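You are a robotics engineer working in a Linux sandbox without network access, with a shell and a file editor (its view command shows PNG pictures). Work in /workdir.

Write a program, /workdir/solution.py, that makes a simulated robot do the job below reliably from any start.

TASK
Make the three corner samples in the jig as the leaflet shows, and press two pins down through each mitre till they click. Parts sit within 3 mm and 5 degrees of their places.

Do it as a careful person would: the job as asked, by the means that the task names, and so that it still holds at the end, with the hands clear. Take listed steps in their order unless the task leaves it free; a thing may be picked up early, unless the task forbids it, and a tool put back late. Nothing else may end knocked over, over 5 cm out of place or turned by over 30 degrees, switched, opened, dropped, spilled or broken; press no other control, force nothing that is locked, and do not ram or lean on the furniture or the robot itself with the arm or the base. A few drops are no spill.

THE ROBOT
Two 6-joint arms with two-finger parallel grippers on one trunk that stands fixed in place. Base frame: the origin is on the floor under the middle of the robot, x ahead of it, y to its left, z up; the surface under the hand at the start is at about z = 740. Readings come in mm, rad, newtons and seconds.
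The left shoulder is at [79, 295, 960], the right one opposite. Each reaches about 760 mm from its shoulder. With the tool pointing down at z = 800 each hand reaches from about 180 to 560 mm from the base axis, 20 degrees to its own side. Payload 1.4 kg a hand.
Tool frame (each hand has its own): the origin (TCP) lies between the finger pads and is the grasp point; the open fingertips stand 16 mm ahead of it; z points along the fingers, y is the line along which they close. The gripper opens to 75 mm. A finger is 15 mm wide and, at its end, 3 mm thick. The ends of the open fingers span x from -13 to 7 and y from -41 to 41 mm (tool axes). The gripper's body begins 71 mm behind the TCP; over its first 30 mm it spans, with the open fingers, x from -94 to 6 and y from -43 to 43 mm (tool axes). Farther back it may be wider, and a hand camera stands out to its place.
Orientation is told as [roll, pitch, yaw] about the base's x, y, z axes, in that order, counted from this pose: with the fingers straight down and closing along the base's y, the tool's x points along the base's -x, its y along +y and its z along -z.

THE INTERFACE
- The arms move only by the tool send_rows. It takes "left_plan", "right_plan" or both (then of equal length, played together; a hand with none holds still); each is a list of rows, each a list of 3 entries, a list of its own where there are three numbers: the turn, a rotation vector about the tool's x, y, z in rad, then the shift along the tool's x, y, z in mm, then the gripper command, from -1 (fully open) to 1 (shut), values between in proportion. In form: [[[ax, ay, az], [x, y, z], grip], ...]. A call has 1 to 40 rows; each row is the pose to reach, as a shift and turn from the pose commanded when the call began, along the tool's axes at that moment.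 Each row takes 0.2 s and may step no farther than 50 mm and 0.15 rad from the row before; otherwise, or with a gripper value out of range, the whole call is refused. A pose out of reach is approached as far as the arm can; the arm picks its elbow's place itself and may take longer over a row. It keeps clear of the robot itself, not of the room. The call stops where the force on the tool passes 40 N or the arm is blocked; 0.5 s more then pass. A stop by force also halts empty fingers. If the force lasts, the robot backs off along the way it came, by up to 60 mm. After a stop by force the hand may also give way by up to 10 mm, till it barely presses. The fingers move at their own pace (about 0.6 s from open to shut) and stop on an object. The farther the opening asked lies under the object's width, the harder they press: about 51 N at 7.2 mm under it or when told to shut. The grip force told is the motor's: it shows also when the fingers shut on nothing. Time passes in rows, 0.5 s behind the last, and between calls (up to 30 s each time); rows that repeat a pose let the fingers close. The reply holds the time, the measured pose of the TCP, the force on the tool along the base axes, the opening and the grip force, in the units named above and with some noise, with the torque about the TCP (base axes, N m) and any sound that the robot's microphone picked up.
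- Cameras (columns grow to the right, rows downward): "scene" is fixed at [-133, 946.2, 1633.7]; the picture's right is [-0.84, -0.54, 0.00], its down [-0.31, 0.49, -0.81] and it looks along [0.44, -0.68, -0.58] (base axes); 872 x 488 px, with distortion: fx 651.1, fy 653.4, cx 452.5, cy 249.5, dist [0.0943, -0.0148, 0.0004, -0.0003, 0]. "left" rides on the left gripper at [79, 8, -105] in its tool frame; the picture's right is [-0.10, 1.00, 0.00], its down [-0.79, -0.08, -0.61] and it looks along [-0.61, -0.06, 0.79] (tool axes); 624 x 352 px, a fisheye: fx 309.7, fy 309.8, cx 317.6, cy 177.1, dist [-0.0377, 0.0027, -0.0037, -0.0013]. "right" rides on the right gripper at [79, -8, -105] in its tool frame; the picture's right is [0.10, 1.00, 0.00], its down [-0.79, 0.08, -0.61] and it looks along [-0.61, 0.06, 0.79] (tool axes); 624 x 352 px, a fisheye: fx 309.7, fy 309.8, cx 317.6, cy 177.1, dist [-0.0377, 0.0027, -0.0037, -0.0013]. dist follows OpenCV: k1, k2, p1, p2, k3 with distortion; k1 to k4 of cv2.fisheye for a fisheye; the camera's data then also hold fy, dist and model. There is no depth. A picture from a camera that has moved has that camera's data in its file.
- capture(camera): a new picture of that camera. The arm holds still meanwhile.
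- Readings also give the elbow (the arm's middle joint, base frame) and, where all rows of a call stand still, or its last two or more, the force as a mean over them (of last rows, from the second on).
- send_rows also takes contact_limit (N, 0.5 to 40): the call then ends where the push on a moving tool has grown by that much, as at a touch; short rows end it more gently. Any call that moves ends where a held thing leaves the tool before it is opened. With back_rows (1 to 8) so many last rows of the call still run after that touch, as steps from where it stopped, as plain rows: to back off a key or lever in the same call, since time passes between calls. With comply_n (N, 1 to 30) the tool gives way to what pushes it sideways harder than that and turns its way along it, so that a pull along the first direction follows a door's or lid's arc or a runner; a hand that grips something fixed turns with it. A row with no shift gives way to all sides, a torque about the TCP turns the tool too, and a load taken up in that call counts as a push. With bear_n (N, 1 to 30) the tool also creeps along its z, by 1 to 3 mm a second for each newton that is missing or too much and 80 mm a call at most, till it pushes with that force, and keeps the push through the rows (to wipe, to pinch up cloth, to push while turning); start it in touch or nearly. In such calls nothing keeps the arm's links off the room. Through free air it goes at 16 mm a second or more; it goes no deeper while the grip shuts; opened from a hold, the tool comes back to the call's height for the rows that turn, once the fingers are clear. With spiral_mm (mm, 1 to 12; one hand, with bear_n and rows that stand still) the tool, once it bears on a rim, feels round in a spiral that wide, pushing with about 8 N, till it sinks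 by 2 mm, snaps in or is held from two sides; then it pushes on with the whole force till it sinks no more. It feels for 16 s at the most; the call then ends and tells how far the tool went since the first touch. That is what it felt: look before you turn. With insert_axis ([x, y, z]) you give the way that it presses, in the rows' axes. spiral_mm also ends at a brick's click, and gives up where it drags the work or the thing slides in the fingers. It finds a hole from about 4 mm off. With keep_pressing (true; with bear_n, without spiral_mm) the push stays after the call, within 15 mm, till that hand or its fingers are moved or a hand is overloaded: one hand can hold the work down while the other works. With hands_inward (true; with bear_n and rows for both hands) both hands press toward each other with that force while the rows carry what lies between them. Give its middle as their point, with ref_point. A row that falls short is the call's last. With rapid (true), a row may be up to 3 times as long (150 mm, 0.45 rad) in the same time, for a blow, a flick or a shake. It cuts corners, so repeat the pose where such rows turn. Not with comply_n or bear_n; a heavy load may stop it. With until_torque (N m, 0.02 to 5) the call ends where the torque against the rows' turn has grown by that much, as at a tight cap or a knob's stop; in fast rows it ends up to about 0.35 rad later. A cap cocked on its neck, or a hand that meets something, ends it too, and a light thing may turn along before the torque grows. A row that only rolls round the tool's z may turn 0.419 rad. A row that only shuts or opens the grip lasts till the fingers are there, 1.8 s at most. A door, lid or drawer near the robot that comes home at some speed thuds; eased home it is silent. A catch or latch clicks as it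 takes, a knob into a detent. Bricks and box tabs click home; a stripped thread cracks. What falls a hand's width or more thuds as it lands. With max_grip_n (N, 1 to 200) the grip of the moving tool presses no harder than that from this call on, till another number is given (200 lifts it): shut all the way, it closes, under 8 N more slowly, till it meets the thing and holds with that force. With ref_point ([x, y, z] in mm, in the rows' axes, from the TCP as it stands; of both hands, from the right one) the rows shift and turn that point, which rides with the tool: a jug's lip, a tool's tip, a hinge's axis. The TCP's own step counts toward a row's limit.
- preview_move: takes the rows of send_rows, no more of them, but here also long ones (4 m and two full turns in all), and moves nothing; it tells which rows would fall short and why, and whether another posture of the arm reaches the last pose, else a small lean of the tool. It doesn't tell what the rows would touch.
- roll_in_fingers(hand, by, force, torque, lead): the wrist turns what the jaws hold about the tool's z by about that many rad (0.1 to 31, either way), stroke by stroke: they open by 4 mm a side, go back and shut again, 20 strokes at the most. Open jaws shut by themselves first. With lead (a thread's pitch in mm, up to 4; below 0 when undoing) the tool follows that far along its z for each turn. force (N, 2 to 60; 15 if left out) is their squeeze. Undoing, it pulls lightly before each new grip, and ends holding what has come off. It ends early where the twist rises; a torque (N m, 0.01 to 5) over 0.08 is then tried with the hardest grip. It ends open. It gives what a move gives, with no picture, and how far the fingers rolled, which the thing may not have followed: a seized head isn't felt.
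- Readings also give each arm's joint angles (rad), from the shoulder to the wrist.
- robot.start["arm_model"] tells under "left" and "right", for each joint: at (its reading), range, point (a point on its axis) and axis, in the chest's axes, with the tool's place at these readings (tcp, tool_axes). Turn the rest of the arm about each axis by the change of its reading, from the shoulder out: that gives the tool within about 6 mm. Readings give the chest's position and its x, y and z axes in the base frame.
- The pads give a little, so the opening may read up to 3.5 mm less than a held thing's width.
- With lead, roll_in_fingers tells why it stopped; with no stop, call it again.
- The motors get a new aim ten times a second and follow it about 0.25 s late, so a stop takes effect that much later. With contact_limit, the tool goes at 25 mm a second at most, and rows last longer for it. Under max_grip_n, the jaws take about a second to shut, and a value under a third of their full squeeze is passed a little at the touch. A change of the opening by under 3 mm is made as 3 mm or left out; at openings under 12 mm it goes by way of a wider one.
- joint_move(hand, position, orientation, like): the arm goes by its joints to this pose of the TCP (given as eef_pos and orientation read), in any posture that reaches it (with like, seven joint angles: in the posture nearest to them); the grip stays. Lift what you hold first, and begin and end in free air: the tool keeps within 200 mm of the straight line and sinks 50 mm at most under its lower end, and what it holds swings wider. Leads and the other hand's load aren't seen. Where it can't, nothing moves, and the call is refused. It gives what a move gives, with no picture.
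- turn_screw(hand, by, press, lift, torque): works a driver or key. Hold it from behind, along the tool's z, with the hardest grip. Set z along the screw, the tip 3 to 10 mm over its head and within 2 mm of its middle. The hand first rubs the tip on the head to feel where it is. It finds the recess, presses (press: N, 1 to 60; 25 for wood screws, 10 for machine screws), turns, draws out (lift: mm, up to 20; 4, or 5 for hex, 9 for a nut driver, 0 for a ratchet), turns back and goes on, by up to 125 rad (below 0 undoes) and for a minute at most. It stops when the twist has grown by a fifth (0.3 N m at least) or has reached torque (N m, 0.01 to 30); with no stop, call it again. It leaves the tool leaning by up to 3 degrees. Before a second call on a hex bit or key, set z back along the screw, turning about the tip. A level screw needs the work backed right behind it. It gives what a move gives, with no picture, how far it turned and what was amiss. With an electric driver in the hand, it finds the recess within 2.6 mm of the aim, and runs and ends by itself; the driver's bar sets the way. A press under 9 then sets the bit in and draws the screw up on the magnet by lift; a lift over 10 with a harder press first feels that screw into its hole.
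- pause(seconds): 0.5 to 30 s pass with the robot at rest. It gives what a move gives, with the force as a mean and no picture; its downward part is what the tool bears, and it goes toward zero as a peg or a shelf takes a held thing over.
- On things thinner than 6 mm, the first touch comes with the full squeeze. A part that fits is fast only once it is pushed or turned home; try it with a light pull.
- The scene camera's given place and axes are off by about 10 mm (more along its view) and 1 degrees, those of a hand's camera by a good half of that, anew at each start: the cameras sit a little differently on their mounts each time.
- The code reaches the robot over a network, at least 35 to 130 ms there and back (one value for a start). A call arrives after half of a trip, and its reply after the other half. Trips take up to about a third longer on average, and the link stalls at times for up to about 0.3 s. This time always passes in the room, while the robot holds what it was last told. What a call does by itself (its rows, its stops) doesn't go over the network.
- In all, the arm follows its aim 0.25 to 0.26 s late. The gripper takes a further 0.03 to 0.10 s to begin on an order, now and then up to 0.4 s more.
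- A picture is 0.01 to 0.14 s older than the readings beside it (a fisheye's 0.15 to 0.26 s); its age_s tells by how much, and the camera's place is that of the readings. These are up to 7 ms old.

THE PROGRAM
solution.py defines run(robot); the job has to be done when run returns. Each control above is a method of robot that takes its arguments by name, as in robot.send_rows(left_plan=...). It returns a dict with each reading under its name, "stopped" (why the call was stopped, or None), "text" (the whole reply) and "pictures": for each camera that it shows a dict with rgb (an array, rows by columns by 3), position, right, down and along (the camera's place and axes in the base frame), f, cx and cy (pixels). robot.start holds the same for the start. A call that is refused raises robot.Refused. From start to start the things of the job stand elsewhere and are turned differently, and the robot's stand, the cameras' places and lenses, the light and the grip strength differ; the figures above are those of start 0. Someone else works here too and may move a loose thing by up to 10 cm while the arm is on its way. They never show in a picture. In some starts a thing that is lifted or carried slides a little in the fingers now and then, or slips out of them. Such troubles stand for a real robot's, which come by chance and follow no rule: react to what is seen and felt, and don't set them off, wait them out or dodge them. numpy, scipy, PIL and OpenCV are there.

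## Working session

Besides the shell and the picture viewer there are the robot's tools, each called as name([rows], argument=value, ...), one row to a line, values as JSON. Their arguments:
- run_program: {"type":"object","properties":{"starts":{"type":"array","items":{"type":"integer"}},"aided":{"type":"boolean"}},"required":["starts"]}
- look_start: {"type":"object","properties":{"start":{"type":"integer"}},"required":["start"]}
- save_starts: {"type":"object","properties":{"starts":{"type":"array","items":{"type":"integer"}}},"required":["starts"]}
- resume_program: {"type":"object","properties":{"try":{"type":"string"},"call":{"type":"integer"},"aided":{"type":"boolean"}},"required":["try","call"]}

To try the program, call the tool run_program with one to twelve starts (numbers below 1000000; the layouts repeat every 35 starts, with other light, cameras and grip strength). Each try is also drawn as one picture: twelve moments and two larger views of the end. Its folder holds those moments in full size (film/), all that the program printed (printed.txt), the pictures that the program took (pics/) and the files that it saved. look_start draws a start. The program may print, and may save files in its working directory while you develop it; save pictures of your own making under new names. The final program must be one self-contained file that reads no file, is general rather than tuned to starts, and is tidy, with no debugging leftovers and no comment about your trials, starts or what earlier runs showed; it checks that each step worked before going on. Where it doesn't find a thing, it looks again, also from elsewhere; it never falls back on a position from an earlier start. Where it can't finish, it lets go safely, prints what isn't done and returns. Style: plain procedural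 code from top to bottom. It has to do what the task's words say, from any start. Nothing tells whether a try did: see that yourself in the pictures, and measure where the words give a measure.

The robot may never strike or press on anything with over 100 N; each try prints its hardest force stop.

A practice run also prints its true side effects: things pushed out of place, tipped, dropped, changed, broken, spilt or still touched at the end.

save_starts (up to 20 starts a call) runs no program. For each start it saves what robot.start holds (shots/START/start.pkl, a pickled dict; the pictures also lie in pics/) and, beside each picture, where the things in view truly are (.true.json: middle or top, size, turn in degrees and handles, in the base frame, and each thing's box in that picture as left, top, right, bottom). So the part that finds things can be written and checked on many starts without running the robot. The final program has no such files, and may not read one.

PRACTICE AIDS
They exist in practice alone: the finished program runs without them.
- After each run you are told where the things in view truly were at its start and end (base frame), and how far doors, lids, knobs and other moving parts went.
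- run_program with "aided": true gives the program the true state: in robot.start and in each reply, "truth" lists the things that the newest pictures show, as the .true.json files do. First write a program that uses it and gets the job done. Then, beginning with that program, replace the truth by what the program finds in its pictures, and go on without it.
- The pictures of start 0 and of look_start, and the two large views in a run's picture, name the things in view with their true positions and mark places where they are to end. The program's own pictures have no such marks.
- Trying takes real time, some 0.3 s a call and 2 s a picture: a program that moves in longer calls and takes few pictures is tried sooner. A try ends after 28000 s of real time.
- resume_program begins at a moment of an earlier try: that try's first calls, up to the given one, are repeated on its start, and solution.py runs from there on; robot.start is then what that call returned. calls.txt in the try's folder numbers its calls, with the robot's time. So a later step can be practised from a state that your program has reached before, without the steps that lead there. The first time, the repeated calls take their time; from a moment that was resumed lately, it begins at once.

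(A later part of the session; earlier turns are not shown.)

```bash
cd /workdir && cat src/c_models.py src/f_find.py; cat dev/hooks.py build.py
```

```text
# ---------------------------------------------------------------- the things of the job

LEG_COLOURS = ('red', 'grey', 'black')
STATION_Y = {'red': -125.0, 'grey': 0.0, 'black': 125.0}
BEADS = {'red': 'gold', 'grey': 'grey', 'black': 'silver'}
LEG_AXES = {'upright': [0, 1, 2], 'lying': [0, 2, 1]}  # the axes along its thickness, its width and its length
JIG_X = 60.4
POCKET_RIM, CHANNEL_RIM, SAMPLE_TOP = 56.4, 98.7, 111.5
HOLES_Y = (43.0, 34.0)  # along a lying leg, from its middle
PIN_PLACES = [np.array([-60.0, 100.0 - 40 * k, 25.0]) for k in range(6)]  # the tops of their heads
PIN_LENGTH = 25.0


def wall(axis, a0, a1, inner, outer, z0, z1):
    """A wall along an axis, with a lead-in on its inner side."""
    lead = inner + 2.1 * np.sign(outer - inner)
    return prism(axis, a0, a1, [(inner, z0), (outer, z0), (outer, z1), (lead, z1), (inner, z1 - 2.3)])


def board_body():
    wood = [box(-71.8, -47.6, -112.2, 112.2, 0, 11.6)]
    for x, inward in ((6.1, 1), (114.4, -1)):
        for s in (1, -1):
            wood += [box(x, x + 30.3 * inward, 204.2 * s, 198.9 * s, 0, 5.7),
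                     box(x, x + 5.3 * inward, 198.9 * s, 173.9 * s, 0, 5.7)]
    for x, y in ((-90, 300), (-5, 370), (80, 335)):
        for s in (1, -1):
            wood += [wall(0, x - 17.4, x + 17.4, y + 15.1 * s, y + 23.1 * s, 0, 21.8),
                     wall(1, y - 15.1, y + 15.1, x + 9.4 * s, x + 17.4 * s, 0, 21.8),
                     wall(1, -368.2, -290.5, x + 0.4 + 9.4 * s, x + 0.4 + 17.4 * s, 0, 24.7)]
        wood += [wall(0, x - 9, x + 9.8, -360.2, -368.2, 0, 24.7), box(x - 9, x + 9.8, -360.2, -290.5, 0, 7.1),
                 box(x + 2.3, x + 9.8, -360.2, -290.5, 7.1, 13.4)]
    flat = [(box(-164.5, 164.5, -429.6, 429.6, -9, 0), 'blue'), (box(-215, 420, -440, 440, -40, -9), 'green')]
    return make_body(flat + [(corners, 'wood') for corners in wood])


def jig_body():
    x, half, outer = JIG_X, 9.43, 17.4
    wood, patches = [box(15.5, 104.7, -194.9, 194.9, 0, 11.4)], []
    for colour, y in STATION_Y.items():
        wood += [wall(0, x - outer, x + outer, y + 50.3, y + 58.2, 11.4, POCKET_RIM),
                 box(x - outer, x + outer, y - 57.9, y + 19.7, 11.4, 81.4),
                 box(x + 1.95, x + half, y - 50, y + 19.7, 81.4, 87.3),
                 wall(0, x - half, x + half, y - 50, y - 57.9, 81.4, CHANNEL_RIM)]
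        for s in (1, -1):
            wood += [wall(1, y + 19.7, y + 50.3, x + half * s, x + outer * s, 11.4, POCKET_RIM),
                     wall(1, y - 57.9, y + 19.7, x + half * s, x + outer * s, 81.4, CHANNEL_RIM)]
        patches.append((box(20.5, 36.5, y - 25, y + 15, 11.4, 11.7), 'black' if colour == 'black' else colour + ' patch'))
    return make_body([(corners, 'wood') for corners in wood] + patches)


def leg_body(kind, colour):
    """A leg about its middle, with the axes that it has in the jig."""
    order = LEG_AXES[kind]
    profile = ([(0, 0), (23.8, 0), (23.8, 15.4), (20.7, 17.7), (0, 17.7)],
               [(23.8, 8), (29.8, 8), (29.8, 11), (23.8, 15.4)])  # (from the outer face, from the back)
    body = make_body([(np.array([(9 - v, 15 - u, a) for u, v in part for a in (-50, 50 - u)])[:, order], colour)
                      for part in profile], step=2.5)
    back, outer, end = np.moveaxis(body['planes'][:, :, order], -1, 0)
    if colour == 'red':
        body['material'][(back > 0.9) | (outer < -0.9)] = MATERIAL['brown']
    body['material'][0, (back[0] < -0.7) & (outer[0] < -0.4)] = MATERIAL[BEADS[colour]]
    body['material'][np.abs(end) > 0.5] = MATERIAL['cut']
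    return body


def seat(leg):
    """Where a leg belongs."""
    y = STATION_Y[leg['colour']]
    middle = (JIG_X, y + 35, SAMPLE_TOP - 50) if leg['kind'] == 'upright' else (JIG_X, y, SAMPLE_TOP - 15)
    return S['jig'] @ shift(middle)


def finger_body(side):
    # Each section: z, the near and the far edge's x, the pad's y at those edges, and the back's y.
    sections = [(16, 6.5, -5.9, 0, 0, 2.8), (-10.7, 6.4, -28.5, 0, 0.7, 7.6), (-40.7, 6.5, -56.3, 1.4, 2.8, 20),
                (-53, 6.8, -80, 2, 3.6, 23.2)]
    rings = [np.array([(near, a, z), (near, back, z), (far, b, z), (far, b + 0.7 * (back - a), z)]) * [1, side, 1]
             for z, near, far, a, b, back in sections]
    return dict(make_body([(np.vstack(pair), 'hand') for pair in zip(rings, rings[1:])], step=2.5), **{'outline only': True})


def build_models():
    S['board body'], S['jig body'] = board_body(), jig_body()
    S['leg body'] = {(kind, colour): leg_body(kind, colour) for kind in ('upright', 'lying') for colour in LEG_COLOURS}
    S['finger body'] = {side: finger_body(side) for side in (1, -1)}
    S['root body'] = {side: make_body([(box(-94, 9, 2 * side, 25 * side, -75, -53.01), 'hand')], 8) for side in (1, -1)}
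    S['palm body'] = make_body([(box(-96, 14, -50, 50, -100, -66), 'hand')], 8)
    S['pin body'] = make_body([(box(-2, 2, -2, 2, -PIN_LENGTH, 0), 'hand')])
    S['housing body'] = make_body([(box(*sides), 'hand') for sides in (
        (-99, 14, -52, 52, -104, -53), (-81, -7, -37, 37, -205, -104), (14, 65, -16, 16, -122, -94),
        (61, 105, -26, 26, -134, -88))], 12)
    S['shelf body'] = make_body([(box(-200, 150, -420, 420, 600, 905), 'hand')], 12)
    S['room body'] = make_body([(box(-215, 700, -900, 900, -60, -9), 'green'), (box(-215, 0, 495, 680, -9, 25), 'green'),
                                (prism(1, -220, 220, [(225, -9), (430, -9), (430, 256), (350, 256)]), 'wood')], 12)
    S['unseen body'] = make_body([(box(-215, 260, -470, 520, -9, 100), 'green')])
    S['grasps'] = {kind: leg_grasps(kind) for kind in LEG_AXES}


def hand_items(T, gap):
    """The fingers, their roots and the palm of a tool at T."""
    return [(S[part][side], T @ shift((0, side * gap / 2, 0))) for part in ('finger body', 'root body')
            for side in (1, -1)] + [(S['palm body'], T)]


# ---------------------------------------------------------------- choosing views

TABLE_SPOTS = grid(np.arange(-200, 241, 40), np.arange(-460, 501, 40), [10])
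JIG_BOX = np.array([[JIG_X - 18, -185, 0], [JIG_X + 18, 185, CHANNEL_RIM]])


def viewpoints(hand):
    """Postures high over the table from which the hand may look: joint angles, and the camera's poses."""
    turns = [tool_pose((0, 0, 0), *turn) for turn in grid(np.arange(-1.5, 1.6, 0.5), [-0.7, -0.35, 0, 0.35])]
    places = grid(np.arange(-330, 101, 60), np.arange(-40, 501, 90) * SIDE[hand], [170, 240, 310])
    tools = (np.array([shift(place) for place in places])[:, None] @ turns).reshape(-1, 4, 4)
    q, cameras = inverse(hand, S['board'] @ tools), tools @ S[hand]['mount']
    ahead = np.minimum((S['board'] @ tools)[:, 0, 3], (S['board'] @ cameras)[:, 0, 3])
    keep = (joint_margins(q).min(1) > 0.2) & (posture_cost(q) < 0.8) & (ahead > 190)
    return q[keep], cameras[keep]


def sight(hand, cameras, spots, near):
    """How well each camera pose shows each spot, from 0 to 1, and the ways from the spots to the cameras."""
    arm = S[hand]
    ways = cameras[:, None, :3, 3] - spots + 1e-6
    uv = project(arm['lens'], -ways @ cameras[:, :3, :3])
    walls = (JIG_BOX[:, None, None] - spots) / ways
    hidden = np.maximum(walls.min(0).max(2), 0) < walls.max(0).min(2)
    return sample(arm['open view'], uv / 4) * ~hidden * np.minimum(near / norm(ways), 1) ** 2, unit(ways)


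def open_view(hand):
    """A small map of the picture: 1 where the open hand leaves the view free, fading to 0 at the borders."""
    arm = S[hand]
    uv = grid(np.arange(0, 352, 4.0), np.arange(0, 624, 4.0))[:, ::-1]
    own = cast(seen_from(arm['mount'], hand_items(EYE, 75)), pixel_rays(arm['lens'], uv))[1] >= 0
    free = (in_frame(arm['lens'], uv) & ~own).reshape(88, 156).astype(np.uint8)
    free[-1] = 0
    return np.minimum(cv2.distanceTransform(free, cv2.DIST_L2, 3) / 7, 1)


def look_for(spots, near, pictures, hands=HANDS):
    """Takes the picture that adds most to what the pictures so far show of the spots."""
    choices = []
    for hand in hands:
        q, cameras = viewpoints(hand)
        gain, ways = sight(hand, cameras, spots, near)
        gain /= np.sqrt(gain.mean(0) + 0.02)
        for picture in pictures:
            had, way = sight(picture['hand'], picture['pose'][None], spots, near)
            gain *= (1 - 0.55 * had) * (1 - np.minimum(2.5 * had, 0.9) * np.exp(-(norm(ways - way) / 0.4) ** 2))
        marks = sight(hand, cameras, grid([-100, 0], np.arange(-300, 301, 100), [10]), 330)[0].sum(1)
        gain = gain.sum(1) * np.minimum(0.3 + marks / 4, 1) / (1 + 0.05 * norm(q - S[hand]['q']))
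        choices.append((gain.max(), hand, q[gain.argmax()]))
    _, hand, q = max(choices)
    park(OTHER[hand])
    rise(hand)
    S[hand]['opening'] = 75.0
    travel(hand, q)
    pictures.append(look(hand))


# ---------------------------------------------------------------- finding the legs

# A shade is a pixel's lightness, redness and blueness, as logarithms counted from the board's blue: middle and spread.
SHADES = {'blue': ((-0.1, 0, 0), (0.35, 0.04, 0.035)), 'green': ((-0.25, -0.03, -0.27), (0.35, 0.05, 0.045)),
          'wood': ((-0.3, 0.41, -0.49), (0.7, 0.07, 0.08)), 'paper': ((0.4, 0.2, -0.24), (0.2, 0.07, 0.08)),
          'dark': ((-1.3, 0.17, -0.14), (0.4, 0.12, 0.08)), 'grey': ((-0.4, 0.15, -0.15), (0.4, 0.06, 0.06)),
          'red': ((-1.0, 0.6, -0.08), (0.5, 0.2, 0.1))}
VOXEL = 5.0
VOLUME_LOW, VOLUME_SHAPE = np.array([-220.0, -480.0, -12.0]), (99, 209, 24)
LEG_SPOTS = np.array([(v, w, a) for v in (-6.5, 0, 6.5) for w in (-10, -3, 5, 12.5) for a in np.arange(-47, 50, 8.5)
                      if a < w + 33 and (w > -9 or v == 0)])  # inside an upright leg
LIKE_UPRIGHT = {'upright': EYE, 'lying': pose(rot_z(np.pi) @ rot_x(np.pi / 2))}  # gives either kind the same outline
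RESTS = [(np.eye(3), 50), (rot_x(np.pi / 2), 15), (rot_x(-np.pi / 2), 15), (rot_y(np.pi / 2), 9), (rot_y(-np.pi / 2), 9)]


def likeness(shades, name):
    middle, spread = SHADES[name]
    return (1 + (((shades - middle) / spread) ** 2).sum(-1) / 6) ** -4


def weigh_pixels(picture):
    """Adds half-size maps to a located picture: its shades, the known scene's distance, and votes for or against a leg."""
    uv = grid(np.arange(0, 352, 2.0), np.arange(0, 624, 2.0))[:, ::-1]
    distance, _, material, _ = cast(seen_from(picture['pose'], world_items()) + picture['own'], pixel_rays(picture, uv))
    distance = np.where(in_frame(picture, uv), np.minimum(distance, 2000), 0).reshape(176, 312).astype(np.float32)
    blue, green, wood, hand, unknown = [material.reshape(176, 312) == MATERIAL[name] for name in ('blue', 'green', 'wood', 'hand', 'unknown')]
    logs = np.log(picture['soft'][::2, ::2] + 8)
    if blue.sum() > 500:
        S[picture['hand']]['blue'] = np.median(logs[blue], 0)
    shades = ((logs - S[picture['hand']]['blue']) @ [[1 / 3, 1, 0], [1 / 3, -1, -1], [1 / 3, 0, 1]]).astype(np.float32)
    table = likeness(shades, 'blue') + likeness(shades, 'green') + likeness(shades, 'paper') * ~(blue | wood)
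    leg = np.max([likeness(shades, name) for name in ('dark', 'grey', 'red')], 0)
    around = gaussian_filter(1.0 * (distance > 0) * ~hand * (table + 0.03 > leg), 12) / (gaussian_filter(1.0 * (distance > 0) * ~hand, 12) + 1e-3)
    stray = np.select([blue | wood, green | unknown], [0.0, np.clip(1.4 - 2 * around, 0.1, 1)], 1.0)
    scene = table + cv2.dilate(wood * 1.0, np.ones((3, 3))) * likeness(shades, 'wood')
    scene += cv2.dilate(stray, np.ones((3, 3))) * leg
    picture.update(shades=shades, votes=((leg - scene) / (leg + scene + 0.02)).astype(np.float32),
                   depth=cv2.erode(distance, np.ones((3, 3))))


def leg_volume(pictures):
    """For each voxel over the table: up to 1 where all views show a leg, below 0 where any shows the bare scene."""
    centres = VOLUME_LOW + VOXEL * grid(*map(np.arange, VOLUME_SHAPE))
    votes, voters = np.zeros(len(centres)), np.full(len(centres), 0.8)
    for picture in pictures:
        P = apply(inv(picture['pose']), centres)
        uv = project(picture, P)
        vote, depth = sample(np.dstack([picture['votes'], picture['depth']]), uv / 2).T
        vote *= in_frame(picture, uv) * (norm(P) < depth + 8) * np.minimum(350 / norm(P), 1) ** 2
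        votes, voters = votes + np.where(vote < 0, 2 * vote, vote), voters + np.abs(vote)
    volume = np.maximum(votes / voters, -0.4)
    for body in (S['board body'], S['jig body']):
        for low, high in zip(body['low'], body['high']):
            volume[((centres > low + 1) & (centres < high - 1)).all(1)] = -0.6
    return volume.reshape(VOLUME_SHAPE), centres


def on_board(p):
    return (np.abs(p[..., :2]) < (164.5, 429.6)).all(-1)


def best_fill(volume, R, p, height=None):
    """Breeds poses of the leg's shape till it fills the voted voxels best. With a height, it rests on the board or the table."""
    random = np.random.default_rng(0)
    for spread in np.geomspace(1, 0.1, 10):
        if height:
            p = np.c_[p[:, :2], height - 9.0 * ~on_board(p)]
        spots = (LEG_SPOTS @ R.transpose(0, 2, 1) + p[:, None] - VOLUME_LOW) / VOXEL
        full = map_coordinates(volume, np.moveaxis(spots, -1, 0), order=1, cval=-0.4).mean(1)
        best, parents = pose(R[full.argmax()], p[full.argmax()]), np.resize(np.argsort(-full)[:15], 240)
        steps = random.normal(size=(240, 6)) * [5, 5, 8, 0.12, 0.12, 0.5] * spread * (np.arange(240) >= 15)[:, None]
        steps = steps.reshape(-1, 2, 3) @ R[parents].transpose(0, 2, 1)
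        R, p = Rotation.from_rotvec(steps[:, 1] * (UP if height else 1)).as_matrix() @ R[parents], p[parents] + steps[:, 0]
    return {'pose': best, 'full': full.max() - 0.08 * (not height), 'rests': bool(height)}


def leg_shapes(volume, seed):
    """The ways in which a leg's shape may fill the voted voxels round a seed: resting on any side, or leaning."""
    yaws, alongs = grid(np.arange(0, np.pi, 0.1), np.arange(-36, 37, 12)).T
    turns, shapes = Rotation.from_rotvec(np.outer(yaws, UP)).as_matrix(), []
    for R, height in RESTS:
        shapes.append(best_fill(volume, turns @ R, seed + alongs[:, None] * (turns @ R)[..., 2], height))
        T = shapes[-1]['pose']
        shapes.append(best_fill(volume, (rot_z(np.pi) @ T[:3, :3])[None], T[None, :3, 3], height))
    R = Rotation.random(2240, random_state=0).as_matrix()
    free = best_fill(volume, R, seed + np.tile(alongs, 10)[:, None] * R[..., 2])
    if max(shape['full'] for shape in shapes) < free['full'] + 0.1 * ~on_board(seed):
        shapes += [dict(free, pose=free['pose'] @ np.diag(flip)) for flip in grid(*[(1, -1)] * 3, [1]) if flip.prod() > 0]
    shapes.sort(key=lambda shape: -shape['full'])
    shapes = [shape for shape in shapes[:10] if shape['full'] > shapes[0]['full'] - 0.2]
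    standing = [shape for shape in shapes if shape['rests'] and shape['pose'][2, 2] > 0.5][:1]
    return shapes + [dict(shape, pose=shape['pose'] @ pose(rot_z(k * np.pi / 4))) for shape in standing for k in (1, 2, 3, 5, 6, 7)]


def covered(body, T, picture):
    """The votes, shades and materials of the pixels where a body at T would show, their areas and how they face up."""
    T = inv(picture['pose']) @ T
    outline = project(picture, apply(T, body['frame'])) / 2
    low, high = np.clip([outline.min(0), outline.max(0) + 1], 0, (312, 176)).astype(int)
    u, v = grid(*map(np.arange, low, high)).T
    distance, _, material, normal = cast([(body, T)], pixel_rays(picture, 2 * np.c_[u, v]))
    shown = distance < picture['depth'][v, u] + 8
    return {'votes': picture['votes'][v, u][shown], 'shades': picture['shades'][v, u][shown], 'material': material[shown],
            'area': (np.minimum(distance[shown], 330) * 2 / picture['f']) ** 2, 'facing': normal[shown] @ picture['pose'][2, :3]}


def colour_misfits(parts):
    """How far the covered pixels are from each colour of leg."""
    sides = np.vstack([np.c_[part['shades'], part['facing']][(part['material'] != MATERIAL['cut']) & (part['votes'] > -0.3)]
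                       for part in parts] + [[-0.9, 0.2, 0, 0]])
    light, red = np.median(sides[:, 0] - 0.55 * np.maximum(sides[:, 3], 0)), np.percentile(sides[:, 1], (50, 65, 80)).mean()
    return {'red': np.hypot(max(light + 1.1, 0) / 0.3, max(0.32 - red, 0) / 0.06),
            'grey': np.hypot(max(-0.7 - light, 0) / 0.25, max(red - 0.19, 0) / 0.06),
            'black': np.hypot(max(light + 1.2, 0) / 0.25, max(red - 0.2, 0) / 0.06)}


def at_rest(T):
    """The pose with its small tilt taken out and set on the board or the table, if it is near to that."""
    k = np.abs(T[2, :3]).argmax()
    flat = pose(rot_vec(np.cross(T[:3, k] * np.sign(T[2, k]), UP)) @ T[:3, :3], T[:3, 3])
    flat[2, 3] = min((50, 15, 9), key=lambda height: abs(height - 9 * ~on_board(T[:3, 3]) - T[2, 3])) - 9 * ~on_board(T[:3, 3])
    return flat if abs(T[2, k]) > 0.997 and abs(flat[2, 3] - T[2, 3]) < 2.5 else T


def judge_leg(kind, colour, outline, rests, pictures, reaches):
    """Fits a leg with about this outline to the pictures' edges, and rates the fit."""
    leg = {'body': S['leg body'][kind, colour]}
    spread = (5, 5, 0.3, 0.01, 0.01, 0.2) if rests and on_board(outline[:3, 3]) else (5, 5, 4, 0.12, 0.12, 0.2)
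    fit = fit_leg(leg, outline @ LIKE_UPRIGHT[kind], pictures, spread, reaches)
    parts = [covered(leg['body'], fit['pose'], picture) for picture in pictures]
    cover = np.mean([part['votes'] @ part['area'] for part in parts]) / 2000
    return dict(fit, kind=kind, rests=rests, outline=fit['pose'] @ inv(LIKE_UPRIGHT[kind]), parts=parts, cover=cover,
                worth=fit['score'] + 0.5 * cover + 0.1 * (fit['pose'][2, 2] > 0.9))


def unlike(fit, other):
    return norm(offset(fit['outline'], other['outline']) / np.repeat([6, 0.3], 3)) > 1


def read_leg(shapes, pictures):
    """The best fit of either kind among the shapes, its lead over other outlines, and the misfit of each colour."""
    parts = [covered(S['leg body']['upright', 'grey'], shapes[0]['pose'], picture) for picture in pictures]
    shown = np.array([np.sqrt(len(part['area']) * part['area'].sum()) for part in parts])
    best = [k for k in np.argsort(-shown)[:5] if shown[k] >= 0.25 * shown.max()]
    pictures, misfits = [pictures[k] for k in best], colour_misfits([parts[k] for k in best])
    colour, fits, outlines = min(misfits, key=misfits.get), [], []
    for shape in shapes:
        kinds = [kind for kind in LEG_AXES if (shape['pose'] @ LIKE_UPRIGHT[kind])[2, 2] > 0.9] or LEG_AXES
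        lifts = (0, 8) if shape['rests'] and not on_board(shape['pose'][:3, 3]) else (0,)
        fits += [judge_leg(kind, colour, shift(lift * UP) @ shape['pose'], shape['rests'], pictures, (10, 5))
                 for kind in kinds for lift in lifts]
    for fit in sorted(fits, key=lambda fit: -fit['worth']):
        if all(unlike(fit, other) for other in outlines):
            outlines.append(fit)
    fits = [judge_leg(kind, colour, fit['outline'], fit['rests'], pictures, (5, 3)) for fit in outlines[:3] for kind in LEG_AXES]
    fits.sort(key=lambda fit: -fit['worth'])
    return {'best': fits[0], 'lead': fits[0]['worth'] - max([fit['worth'] for fit in fits if unlike(fit, fits[0])], default=0),
            'misfits': colour_misfits(fits[0]['parts']), 'views': len(pictures), **{fit['kind']: fit for fit in fits[::-1]}}


def leg_readings(pictures, count):
    """So many things in the pictures that might be legs and are not yet known."""
    for picture in pictures:
        weigh_pixels(picture)
    (volume, centres), readings = leg_volume(pictures), []
    for _ in range(count):
        seed = centres[(gaussian_filter(volume, 1.3) - 0.7 * gaussian_filter(volume, 4)).argmax()]
        shapes = leg_shapes(volume, seed)
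        if shapes[0]['full'] > 0:
            readings.append(read_leg(shapes, pictures))
        T = readings[-1]['best']['outline'] if shapes[0]['full'] > 0 else shapes[0]['pose']
        volume.ravel()[(np.abs((centres - T[:3, 3]) @ T[:3, :3]) < [15, 20, 56]).all(1) | (norm(centres - seed) < 18)] = -0.4
    return sorted(readings, key=lambda reading: -reading['best']['worth'])


def name_legs(readings, strictness):
    """Gives the missing legs the poses of those readings that leave no doubt, the clearest first. Gives the other readings."""
    while missing_legs():
        known = np.array([leg['pose'][:3, 3] for leg in S['legs'] if leg['pose'] is not None]).reshape(-1, 3)
        readings = [reading for reading in readings if (norm(known - reading['best']['pose'][:3, 3]) > 17).all()]
        clearest = 0.06 * strictness, None, None
        for reading in readings:
            worths = [reading[leg['kind']]['worth'] - 0.08 * reading['misfits'][leg['colour']] for leg in missing_legs()]
            leg, (second, first) = missing_legs()[np.argmax(worths)], np.sort(worths + [0])[-2:]
            fit = reading[leg['kind']]
            clear = fit['score'] > 0.28 + 0.07 * strictness and fit['cover'] > 0.12 and reading['lead'] >= 0.06 * strictness
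            fitting = reading['misfits'][leg['colour']] < 2 - 0.7 * strictness and reading['best']['worth'] - fit['worth'] < 0.2 - 0.15 * strictness
            if clear and fitting and reading['views'] > 1 and first - second > clearest[0]:
                clearest = first - second, leg, fit
        if clearest[1] is None:
            break
        clearest[1]['pose'] = at_rest(clearest[2]['pose'])
    return readings


def find_legs(pictures):
    """Finds the missing legs in these pictures and in as many more as that takes."""
    for strictness in (1, 1, 0.7, 0.5, 0.2, 0, 0):
        doubtful = name_legs(leg_readings(pictures, len(missing_legs()) + 3), strictness)
        note(' found', strictness, DEV['n'], 'missing', [(leg['kind'], leg['colour']) for leg in missing_legs()])
        if not missing_legs():
            break
        for reading in doubtful[:len(missing_legs())]:
            for _ in range(2 if reading['best']['score'] > 0.2 else 1):
                look_for(apply(reading['best']['outline'], LEG_SPOTS[::20]), 200, pictures)
        if strictness < 1 or len(doubtful) < len(missing_legs()):
            for _ in range(2):
                look_for(TABLE_SPOTS, 350, pictures)
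    S['seeking'] = False


def survey():
    """Looks over the whole table with both hands and finds the six legs."""
    pictures = []
    for hand in HANDS:
        jump(hand, parked(hand))
    for hand in HANDS:
        for _ in range(6):
            look_for(TABLE_SPOTS[TABLE_SPOTS[:, 1] * SIDE[hand] > -70], 350, pictures, [hand])
    find_legs(pictures)


def find_again(leg):
    """Looks for a missing leg, first round the place where it was last seen."""
    pictures, spots, S['seeking'] = [], TABLE_SPOTS, True
    if leg['last seen'] is not None:
        spots = spots[np.argsort(norm((spots - leg['last seen'])[:, :2]))[:45]]
    for _ in range(4):
        look_for(spots, 280, pictures)
    find_legs(pictures)
import pickle,time,sys
cv2.setNumThreads(1)
np.set_printoptions(precision=2,suppress=True,linewidth=200)
DEV=dict(n=0)
_locate=locate
def locate(hand,picture,strained=False):
    t=time.process_time(); e=tool_now(hand); p=_locate(hand,picture,strained); DEV['n']+=1; DEV['T']=p['tool']; x=offset(p['tool'],e)
    d={k:v for k,v in p.items() if k not in('soft','own')}; a=S[hand]
    pickle.dump(dict(pic=d,hand=hand,tag=DEV.get('tag',''),gap=a['gap'],mount=a['mount'],q=a['q'],holds=a['holds'] and (a['holds'].get('kind'),a['holds'].get('colour')),grasp=a.get('grasp'),board=S['board'],jig=S['jig'],
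        legs=[(l['kind'],l['colour'],l['pose']) for l in S['legs']],truth=DEV.get('truth')),open('c%03d.pkl'%DEV['n'],'wb'))
    if DEV.get('v',1): print('  pic',DEV['n'],hand[0],'%.2f %d'%(p['fit']['score'],p['fit']['due']),x[:3],x[3:]*1e3,'%.1fs'%(time.process_time()-t))
    return p
def capture(camera):
    r=listen(S['robot'].capture(camera=camera)); DEV['truth']=r.get('truth'); return prepared(r['pictures'][camera])
def deg(T): return Rotation.from_matrix(T[:3,:3]).as_euler('xyz',degrees=True)
def go(hand,T,step=35):
    q=joints_for(hand,T); ok=follow(hand,between(hand,S[hand]['q'],q,step))
    if not ok: print('GO',S['reply']['stopped'],S['reply']['text'][:200])
def extra(): return ' | '.join(l for l in S['reply']['text'].split('\n') if not l.startswith(('left_','right_','chest','clock','left joints','right joints')))
_print=print
def print(*a,**k):
    with open('log.txt','a') as f: _print(*a,**k,file=f)
def resumed(robot,path):
    S.clear(); S.update(pickle.load(open('/workdir/runs/'+path+'/S.pkl','rb'))); S['robot']=robot; S['reply']=robot.start; build_models()
    for l in S['legs']: l['body']=S['leg body'][l['kind'],l['colour']]
def save_state():
    pickle.dump({k:v for k,v in S.items() if k not in('robot','reply')},open('S.pkl','wb'))
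def pin_truth(name):
    if not DEV.get('aided'): return ''
    h=np.array([JIG_X,STATION_Y[name[0]]+HOLES_Y[name[1]],SAMPLE_TOP]); ps=[(apply(DEV['B'],t['centre'])-h+(0,0,12.5),t['tilt']) for t in DEV['truth'] or [] if t['name']=='corner pin']
    ps=[p for p in ps if norm(p[0][:2])<6]
    return '| '+' '.join('%s t%d'%(p.round(1),t) for p,t in ps)
note=print
def mm(x): return np.round(x*[1,1,1,1e3,1e3,1e3],1)
def describe(leg,m):
    T=tools_at(m['from'],m['grasp']); G=tools_at(m['to'],m['grasp'])
    return '%s n%d c%.1f w%.0f skew%.1f from %s %s to %s %s %s'%(m['hand'],m['moves'],m['cost'],m['width'],m['from']['cost'],T[:3,3].round(),T[:3,2],G[:3,3].round(),G[:3,2],'seat%.1f'%m['to']['cost'] if 'seat' in m['to'] else 'rest')
exec(open('/workdir/dev/truth.py').read())
def peek(hand):
    if DEV.get('aided'): DEV['truth']=S['robot'].capture(camera=hand).get('truth')
def legtruth(hand,leg=None):
    if not DEV.get('aided'): return ''
    if hand: peek(hand)
    leg=DEV['leg']=leg or S[hand]['holds'] or DEV['leg']; B=DEV['B']; at=held_pose(hand)[:3,3] if leg['pose'] is None else leg['pose'][:3,3]
    ts=[t for t in DEV['truth'] if leg['kind'] in t['name']]
    if not ts: return 'unseen'
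    t=min(ts,key=lambda t:norm(apply(B,t['centre'])-at)); j=[u for u in DEV['truth'] if 'jig' in u['name']]
    return '| true %s y%d t%d %s'%((apply(B,t['centre'])-seat(leg)[:3,3]-(-.4,0,.5)).round().astype(int),t['yaw']+90,t['tilt'],' '.join('JIG %s %d'%((apply(B,u['centre'])-(60,0,49)).round().astype(int),u['tilt']) for u in j if u['tilt'] or norm(apply(B,u['centre'])[:2]-(60,0))>1.5))
def start_dev(robot):
    DEV['v']=0; th=robot.start.get('truth')
    if th: DEV.update(aided=True,B=inv(truth_board(th)))
_send=send; DEV['sends']=[]
def send(hand,aims,**k):
    a=S[hand]; before=(a['aim'].copy(),a['q'].copy()); ok=_send(hand,aims,**k)
    DEV['sends'].append((hand,sys._getframe(1).f_code.co_name,len(aims),*before,a['aim'].copy(),a['q'].copy(),DEV['n'],DEV.get('tag'),a['force'])); return ok
def save_sends(): pickle.dump(DEV['sends'],open('sends.pkl','wb'))
import sys,glob
# build.py [experiment.py]  -> solution.py
parts=sorted(glob.glob('/workdir/src/*.py')); s=''.join(open(f).read() for f in parts)
if len(sys.argv)>1:
    s="import os\nos.environ['OMP_NUM_THREADS']=os.environ['OPENBLAS_NUM_THREADS']='1'\n"+s+'\n'+open('/workdir/dev/hooks.py').read()+'\n'+open(sys.argv[1]).read()
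else:
    s=''.join(l for l in s.splitlines(True) if not l.lstrip().startswith('note('))
open('/workdir/solution.py','w').write(s); compile(s,'solution.py','exec')
```

```bash
cd /workdir && cat src/b_vision.py; cat exp/full.py; cat dev/sub.py; cat pl.py; cat exp/e17.py | head -60; ls exp runs | tail -80 | tr '\n' ' '
```

```text
# ---------------------------------------------------------------- solids, as the cameras see them

COLOURS = {'blue': (115, 145, 178), 'green': (95, 135, 112), 'wood': (190, 150, 100), 'black': (55, 55, 57),
           'grey': (128, 130, 134), 'red': (110, 52, 58), 'cut': (135, 130, 120), 'hand': (62, 60, 60),
           'brown': (66, 52, 47), 'gold': (150, 125, 70), 'silver': (125, 130, 130),
           'grey patch': (170, 170, 175), 'red patch': (165, 55, 60), 'unknown': (120, 120, 120)}
MATERIAL = {name: k for k, name in enumerate(COLOURS)}
LOG_COLOUR = np.log(np.array(list(COLOURS.values()), float))


def box(x0, x1, y0, y1, z0, z1):
    return grid([x0, x1], [y0, y1], [z0, z1]).astype(float)


def prism(axis, a0, a1, profile):
    return np.array([np.insert(np.array(p, float), axis, a) for a in (a0, a1) for p in profile])


def make_body(solids, step=5.0):
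    """From convex solids (corners, material): their planes, and points along the edges that show."""
    planes, points, directions, materials = [], [], [], []
    for corners, material in solids:
        faces = []
        for face in ConvexHull(corners).equations:
            if not any(np.abs(face - known).max() < 1e-3 for known in faces):
                faces.append(face)
        faces = np.array(faces)
        planes.append(faces)
        on = np.abs(corners @ faces[:, :3].T + faces[:, 3]) < 2e-3
        for i, j in zip(*np.nonzero(np.tril(on.astype(int) @ on.T >= 2, -1))):
            along = corners[j] - corners[i]
            n = round(norm(along) / (step if norm(along) < 300 else 2 * step) + 0.3)
            points += [corners[i] + along * (k + 0.5) / n for k in range(n)]
            directions += [unit(along)] * n
            materials += [material] * n
    most = max(len(faces) for faces in planes)
    planes = np.array([faces[np.arange(most) % len(faces)] for faces in planes])
    points, directions = np.array(points), np.array(directions)
    a = unit(np.cross(directions, [0.31, 0.53, 0.79]))
    b = np.cross(directions, a)
    buried = sum((depths(planes, points + 0.04 * (a * np.cos(t) + b * np.sin(t))) < 0).any(1)
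                 for t in np.arange(36) * np.pi / 18)
    keep = (buried != 18) & (buried < 35) & (np.array(materials) != 'green')
    keep &= np.isin(np.arange(len(points)), np.unique(points.round(1), axis=0, return_index=True)[1])
    low, high = np.array([c.min(0) for c, _ in solids]), np.array([c.max(0) for c, _ in solids])
    return {'planes': planes, 'low': low, 'high': high, 'centre': (low + high) / 2, 'radius': norm(high - low) / 2,
            'material': np.array([[MATERIAL[m]] * most for _, m in solids]), 'points': points[keep],
            'directions': directions[keep], 'concave': buried[keep] > 18,
            'corners': np.array([c[np.arange(12) % len(c)] for c, _ in solids]),
            'frame': np.vstack([points[keep]] + [c for c, _ in solids])}


def depths(planes, points):
    """For each point and convex solid, how far the point lies outside the solid's farthest face."""
    flat = planes.reshape(-1, 4)
    return (points @ flat[:, :3].T + flat[:, 3]).reshape(len(points), *planes.shape[:2]).max(2)


def cast(items, rays):
    """The first hit of each ray among items (body, pose in the camera's frame): distance, item, material, normal."""
    distance, who = np.full(len(rays), np.inf), np.full(len(rays), -1)
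    material, normal = np.full(len(rays), MATERIAL['unknown']), np.zeros((len(rays), 3))
    for k, (body, T) in enumerate(items):
        origin, local = inv(T)[:3, 3], rays @ T[:3, :3]
        centres = body['centre'] - origin
        ahead = local @ centres.T
        ray, solid = np.nonzero(((centres ** 2).sum(1) - ahead ** 2 < body['radius'] ** 2) & (ahead > -body['radius']))
        if not len(ray):
            continue
        planes = body['planes']
        rate = np.einsum('ikc,ic->ik', planes[solid, :, :3], local[ray])
        rate[np.abs(rate) < 1e-9] = 1e-9
        t = -(planes[:, :, :3] @ origin + planes[:, :, 3])[solid] / rate
        face = np.where(rate < 0, t, -np.inf).argmax(1)
        entry = t[np.arange(len(ray)), face]
        hit = np.nonzero((entry < np.where(rate > 0, t, np.inf).min(1)) & (entry > 0) & (entry < distance[ray]))[0]
        hit = hit[np.argsort(-entry[hit])]
        distance[ray[hit]], who[ray[hit]] = entry[hit], k
        material[ray[hit]] = body['material'][solid[hit], face[hit]]
        normal[ray[hit]] = planes[solid[hit], face[hit], :3] @ T[:3, :3].T
    return distance, who, material, normal


def prepared(picture):
    axes = np.array([picture['right'], picture['down'], picture['along']]).T
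    u, _, v = np.linalg.svd(axes)
    return dict(picture, soft=cv2.GaussianBlur(picture['rgb'].astype(np.float32), (0, 0), 0.7),
                told=pose(u @ v, picture['position']), up=axes[2])


def project(picture, P):
    k, r = picture['dist'], np.hypot(P[..., 0], P[..., 1]) + 1e-9
    if picture['model'] == 'fisheye':
        t = np.minimum(np.arctan2(r, P[..., 2]), 1.45)
        scale = t * np.polyval([k[3], k[2], k[1], k[0], 1], t * t) / r
    else:
        z = np.maximum(P[..., 2], 0.7 * r)
        scale = np.polyval([k[4], k[1], k[0], 1], (r / z) ** 2) / z
    return P[..., :2] * scale[..., None] * [picture['f'], picture['fy']] + [picture['cx'], picture['cy']]


def pixel_rays(picture, uv):
    focal = np.array([picture['f'], picture['fy']])
    a = (np.asarray(uv, float) - [picture['cx'], picture['cy']]) / focal
    for _ in range(7):
        r = norm(a)[..., None] + 1e-9
        if picture['model'] == 'fisheye':
            rays = np.concatenate([a / r * np.sin(r), np.cos(r)], -1)
        else:
            rays = unit(np.concatenate([a, np.ones_like(r)], -1))
        a = a + 0.97 * (uv - project(picture, rays)) / focal
    return rays


def in_frame(picture, uv):
    height, width = picture['rgb'].shape[:2]
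    inside = (np.abs(uv[..., 0] - width / 2) < width / 2 - 3) & (np.abs(uv[..., 1] - height / 2) < height / 2 - 3)
    return inside & ((picture['model'] != 'fisheye') | (norm(uv - [picture['cx'], picture['cy']]) < 297))


def sample(image, uv):
    flat = uv.reshape(-1, 2).astype(np.float32)
    padded = np.vstack([flat, np.zeros((1000 - len(flat) % 1000, 2), np.float32)]).reshape(-1, 1000, 2)
    values = cv2.remap(image, padded, None, cv2.INTER_LINEAR, borderMode=cv2.BORDER_REPLICATE)
    return values.reshape(-1, *image.shape[2:])[:len(flat)].reshape(uv.shape[:-1] + image.shape[2:])


def find_edges(picture, items, k, reach):
    """For the visible edge points of item k: the likeliest edges of the picture within reach pixels across them."""
    body, T = items[k]
    P = apply(T, body['points'])
    index = np.nonzero(in_frame(picture, project(picture, P)))[0]
    index = index[cast(items, unit(P[index]))[0] > norm(P[index]) - 0.7]
    P, along = P[index], body['directions'][index] @ T[:3, :3].T
    uv, rays, across = project(picture, P), unit(P), np.cross(unit(P), along)
    tangent = unit(project(picture, P + 0.1 * along) - uv)
    normal = tangent[:, ::-1] * [1, -1]
    normal *= np.sign(((project(picture, P + 0.1 * across) - uv) * normal).sum(1))[:, None]

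    # What the model shows on either side tells whether an edge is to be expected, and in which colours.
    distance, who, material, facing = [
        a.reshape(4, len(P), *a.shape[1:]) for a in
        cast(items, np.vstack([unit(rays + unit(across) * s / picture['f']) for s in (-2.2, -0.4, 0.4, 2.2)]))]
    alike = (material[1:] == material[:-1]) & (who[1:] == who[:-1])
    same_face = alike & (((facing[1:] * facing[:-1]).sum(2) > 0.99) | (who[1:] < 0))
    colour = LOG_COLOUR[material] + np.log(0.62 + 0.38 * np.clip(facing @ picture['up'], -0.3, 1))[..., None]
    expected, outline, clean = colour[2] - colour[1], material[1] != material[2], same_face[0] & same_face[2]
    unknown = (material[1:3] == MATERIAL['unknown']).any(0)
    use = (norm(across) > 0.25) & ~same_face[1] & ((who == k) | (distance > 0.98 * norm(P) - 1)).all(0)
    use &= outline if reach > 8 or body.get('outline only') else clean | outline & alike[0] & alike[2]
    worth = np.where(outline, 1.0, np.where(np.abs(expected[:, 0]) > 0.15, 0.6, 0.3)) * np.where(clean, 1, 0.4)
    worth *= np.where(unknown, 0.4, 1) * np.where(body['concave'][index] & ~outline, 0.3, 1)
    index, uv, normal, tangent, expected, worth, unknown = [
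        a[use] for a in (index, uv, normal, tangent, expected, worth, unknown)]

    g = 2 if reach < 8 else 1
    steps = np.arange(-(reach + 3) * g, (reach + 3) * g + 1) / g
    line = uv[:, None] + steps[:, None] * normal[:, None]
    profile = sum(sample(picture['soft'], line + t * tangent[:, None]) for t in (-1.5, 0, 1.5)) / 3
    slope = norm(profile[:, 2 * g:] - profile[:, :-2 * g])
    before, peak, after = [slope[:, g + d:slope.shape[1] - g + d] for d in (-1, 0, 1)]
    at = steps[2 * g:-2 * g] + np.clip((before - after) / np.minimum(before - 2 * peak + after, -1e-6), -1, 1) / 2 / g
    change = np.log(profile[:, 4 * g:] + 8) - np.log(profile[:, :-4 * g] + 8)
    light, light_due = change.mean(2), expected.mean(1)[:, None]
    tint, tint_due = change - light[..., None], (expected - light_due)[:, None]
    likely = np.exp(-0.5 * (norm(tint - 0.8 * tint_due) / (0.13 + 0.3 * norm(tint_due))) ** 2)
    likely *= np.where((light * light_due < 0) & (np.abs(light_due) > 0.15) & (norm(tint_due) < 0.3), 0.15, 1)
    weight = np.where(unknown[:, None], 0.7, likely) * peak ** 2 / (peak ** 2 + 14.0 ** 2)
    weight *= (peak >= before) & (peak > after) & in_frame(picture, line[:, 2 * g:-2 * g])
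    best = np.argsort(-weight, axis=1)[:, :4]
    return {'points': body['points'][index], 'normal': normal, 'worth': worth,
            'at': (uv * normal).sum(1)[:, None] + np.take_along_axis(at, best, 1),
            'weight': np.take_along_axis(weight, best, 1)}


def match_edges(picture, edges, T, sigma):
    """Each edge point's place across its edge, its miss in pixels and its weight, with the body at T."""
    place = (project(picture, apply(T, edges['points'])) * edges['normal']).sum(1)
    miss = edges['at'] - place[:, None]
    weight = edges['weight'] / (1 + (miss / sigma) ** 2 / 2) ** 2
    best = np.arange(len(place)), weight.argmax(1)
    return place, miss[best], weight[best] * edges['worth']


def refine(X, views, prior, reaches):
    """Moves the pose X till the model's edges lie on the pictures' edges.

    views(X) lists (picture, items in its camera's frame, the items that count); prior is the firmness of X as given.
    Gives the pose, the share of the expected edges that was found, how much was expected, and the firmness gained.
    """
    start = X
    for reach in reaches:
        found = [(v, k, find_edges(picture, items, k, reach))
                 for v, (picture, items, counted) in enumerate(views(X)) for k in counted]
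        for sigma in np.geomspace(reach / 1.5, max(0.55, reach / 5), 4):
            now, varied = views(X), [views(X @ twist(x)) for x in np.eye(6) * 1e-4]
            gained, pull, share, due = np.zeros((6, 6)), np.zeros(6), 0.0, 1e-6
            for v, k, edges in found:
                picture = now[v][0]
                place, miss, weight = match_edges(picture, edges, now[v][1][k][1], sigma)
                moved = project(picture, np.array([apply(other[v][1][k][1], edges['points']) for other in varied]))
                J = ((moved * edges['normal']).sum(2) - place) / 1e-4
                gained += (J * weight) @ J.T / sigma ** 2
                pull += (J * weight) @ miss / sigma ** 2
                share, due = share + weight.sum(), due + edges['worth'].sum()
            X = X @ twist(np.linalg.solve(gained + prior, pull - prior @ untwist(inv(start) @ X)))
    return {'pose': X, 'score': share / due, 'due': due, 'gained': gained}
_run=run
def run(robot):
    start_dev(robot); t=time.time()
    try: _run(robot)
    finally:
        save_state(); save_sends(); _print('seated',[int(l['seated']) for l in S['legs']],'pinned',len(S['pinned']),'t %.0f'%S['reply']['clock'],'pics',DEV['n'],'cpu %.0f real %.0f'%(time.process_time(),time.time()-t))
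def sub(f,a,b):
    f=f if '/' in f else 'src/'+f
    s=open('/workdir/'+f).read(); assert s.count(a)==1,(f,a,s.count(a)); open('/workdir/'+f,'w').write(s.replace(a,b))
# pl.py run.. : compact pin log; one line a pin
import sys,re,glob
V='-v' in sys.argv
for run in [a for a in sys.argv[1:] if a[0]!='-']:
  for d in sorted(glob.glob('/workdir/runs/'+run+'*')):
    L=open(d+'/log.txt').read().split('\n'); on=False; out=d[-12:]
    for l in L:
        l=re.sub(r' +',' ',re.sub(r'\[ +','[',l)).strip().replace(' ]',']')
        if l.startswith('pin '): on=True; out+='\n'+re.sub(r"array|[()',]",'',l)
        if not on: continue
        w=l.split(' '); l=re.sub(r'(\.\d)\d+',r'\1',l)
        tr=l.split('|')[1].strip() if '|' in l else ''
        vs=re.findall(r'\[([^\]]*)\]',l); z=vs and vs[0].split()[-1]
        if V:
            if w[0]=='take': out+=' take'+l[l.index('['):]
            elif w[0]=='tip': out+='\n  tip'+w[1]+l[l.index('['):]
            elif w[0]=='aimed': out+=' aim'+w[1]+'['+vs[0]+']'
            elif w[0]=='dip': out=re.sub(r' dip\d+\[[^\]]*\] ?(\[[^\]]*\] t\d+ ?)*$','',out)+' dip'+w[1]+'['+vs[0]+'] '+tr
            elif w[0]=='sink': out=re.sub(r' sink[^\n]*$','',out)+' sink'+w[1]+'['+vs[0]+'] '+tr
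            elif w[0]=='push': out+=' %s:%s'%(w[1],z)
            elif w[0] in('after','pressed'): out+=' '+l
        else:
            if w[0]=='tip': out+=' /'
            elif w[0]=='aimed': out+='a'+w[1]
            elif w[0]=='dip': out=re.sub(r' d[-.\d]+$','',out)+' d'+z
            elif w[0]=='sink': out=re.sub(r' s\d+:[-.\d]+$','',out)+' s%s:%s'%(w[1],z)
            elif w[0]=='push': out=re.sub(r' p\d+:[-.\d]+$','',out)+' p%s:%s'%(w[1],z)
            elif w[0]=='after': out+=' |'
            elif w[0]=='pressed': out+=' '+w[2][0]
        if w[0] in('STOP','PIN','REFUSED'): out+=' '+l[:24]
    print(out)
def jm(hand,q):
    a=S[hand]; before=(a['aim'].copy(),a['q'].copy()); T=forward(hand,q); t=S['reply']['clock']
    try: r=S['robot'].joint_move(hand=hand,position=T[:3,3].tolist(),orientation=Rotation.from_matrix(T[:3,:3]@DOWN).as_euler('xyz').tolist(),like=np.insert(q,2,0).tolist())
    except S['robot'].Refused as e: note('REFUSED',e); return False
    a['aim']=q; take_readings(r); DEV['sends'].append((hand,'jm',r['clock']-t,*before,q.copy(),a['q'].copy(),DEV['n'],DEV.get('tag'),a['force'])); return True
def run(robot):
    start_dev(robot); begin(robot); S['seeking']=False
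    rng=np.random.default_rng(0); hand='right'; arm=S[hand]; jump(hand,parked(hand)); note(S['reply']['text'])
    for k,(q1,q2) in enumerate(((0.3,1.4),(0.62,0.95))):
        q=np.array([-0.1,q1,q2,np.pi-q1-q2-0.2-0.2*k,1.57,0]); DEV['tag']='go'; follow(hand,between(hand,arm['q'],q,30)); DEV['tag']='big%d'%k
        for n in range(24):
            d=rng.choice([-1,1],6)*rng.uniform(0.006,0.02,6); d=np.where(np.abs(arm['q']+d-q)>0.04,-d,d)
            jm(hand,arm['q']+d+friction_lead(hand,np.sign(d)))
        note(extra()); DEV['tag']='one%d'%k
        for n in range(24):
            d=np.eye(6)[n%6]*rng.choice([-1,1])*0.006
            jm(hand,arm['q']+d+friction_lead(hand,np.sign(d)))
    DEV['tag']='near'; jump(hand,parked(hand)); set_gap(hand,3.0); S['seeking']=True
    P=np.array([JIG_X,-125-30,CHANNEL_RIM+16]); move_to(hand,tool_pose(P+(0,0,60),0.2,0.3)); look(hand); look(hand)
    for h in (40,25,15,10,6,3,1):
        slide_to(hand,tool_pose(P+(-14,0,h),0.2,0.3)); ok=jm(hand,arm['q']+friction_lead(hand,0)); note(h,ok,tool_now(hand)[:3,3]-P,S['reply']['clock'],extra())
    slide_to(hand,tool_pose(P+(0,0,60),0.2,0.3)); jump(hand,parked(hand)); save_sends()
005_start0 006_start0 007_start3 007_start5 007_start7 008_start10 009_start10 010_start12 011_start12 012_start12 013_start5 014_start5 015_start5 016_start5 017_start5 018_start5 019_start5 020_start5 021_start101 021_start104 021_start71 021_start72 021_start77 021_start78 021_start83 021_start85 021_start89 021_start91 021_start95 021_start97 022_start105 022_start106 022_start108 022_start109 022_start110 022_start111 023_start105 023_start111 023_start116 023_start119 024_start105 024_start111 024_start116 024_start119 025_start140 025_start152 026_start140 026_start152 027_start140 027_start143 027_start152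 027_start154 027_start157 027_start168 028_start143 028_start152 028_start154 028_start157 029_start143 029_start157 030_start140 030_start143 030_start157 031_start143 032_start143 032_start152 032_start157 033_start175 033_start176 033_start178 033_start179 033_start181 033_start183 033_start184 033_start186 033_start188 033_start190 033_start191 033_start193 034_start175 
```

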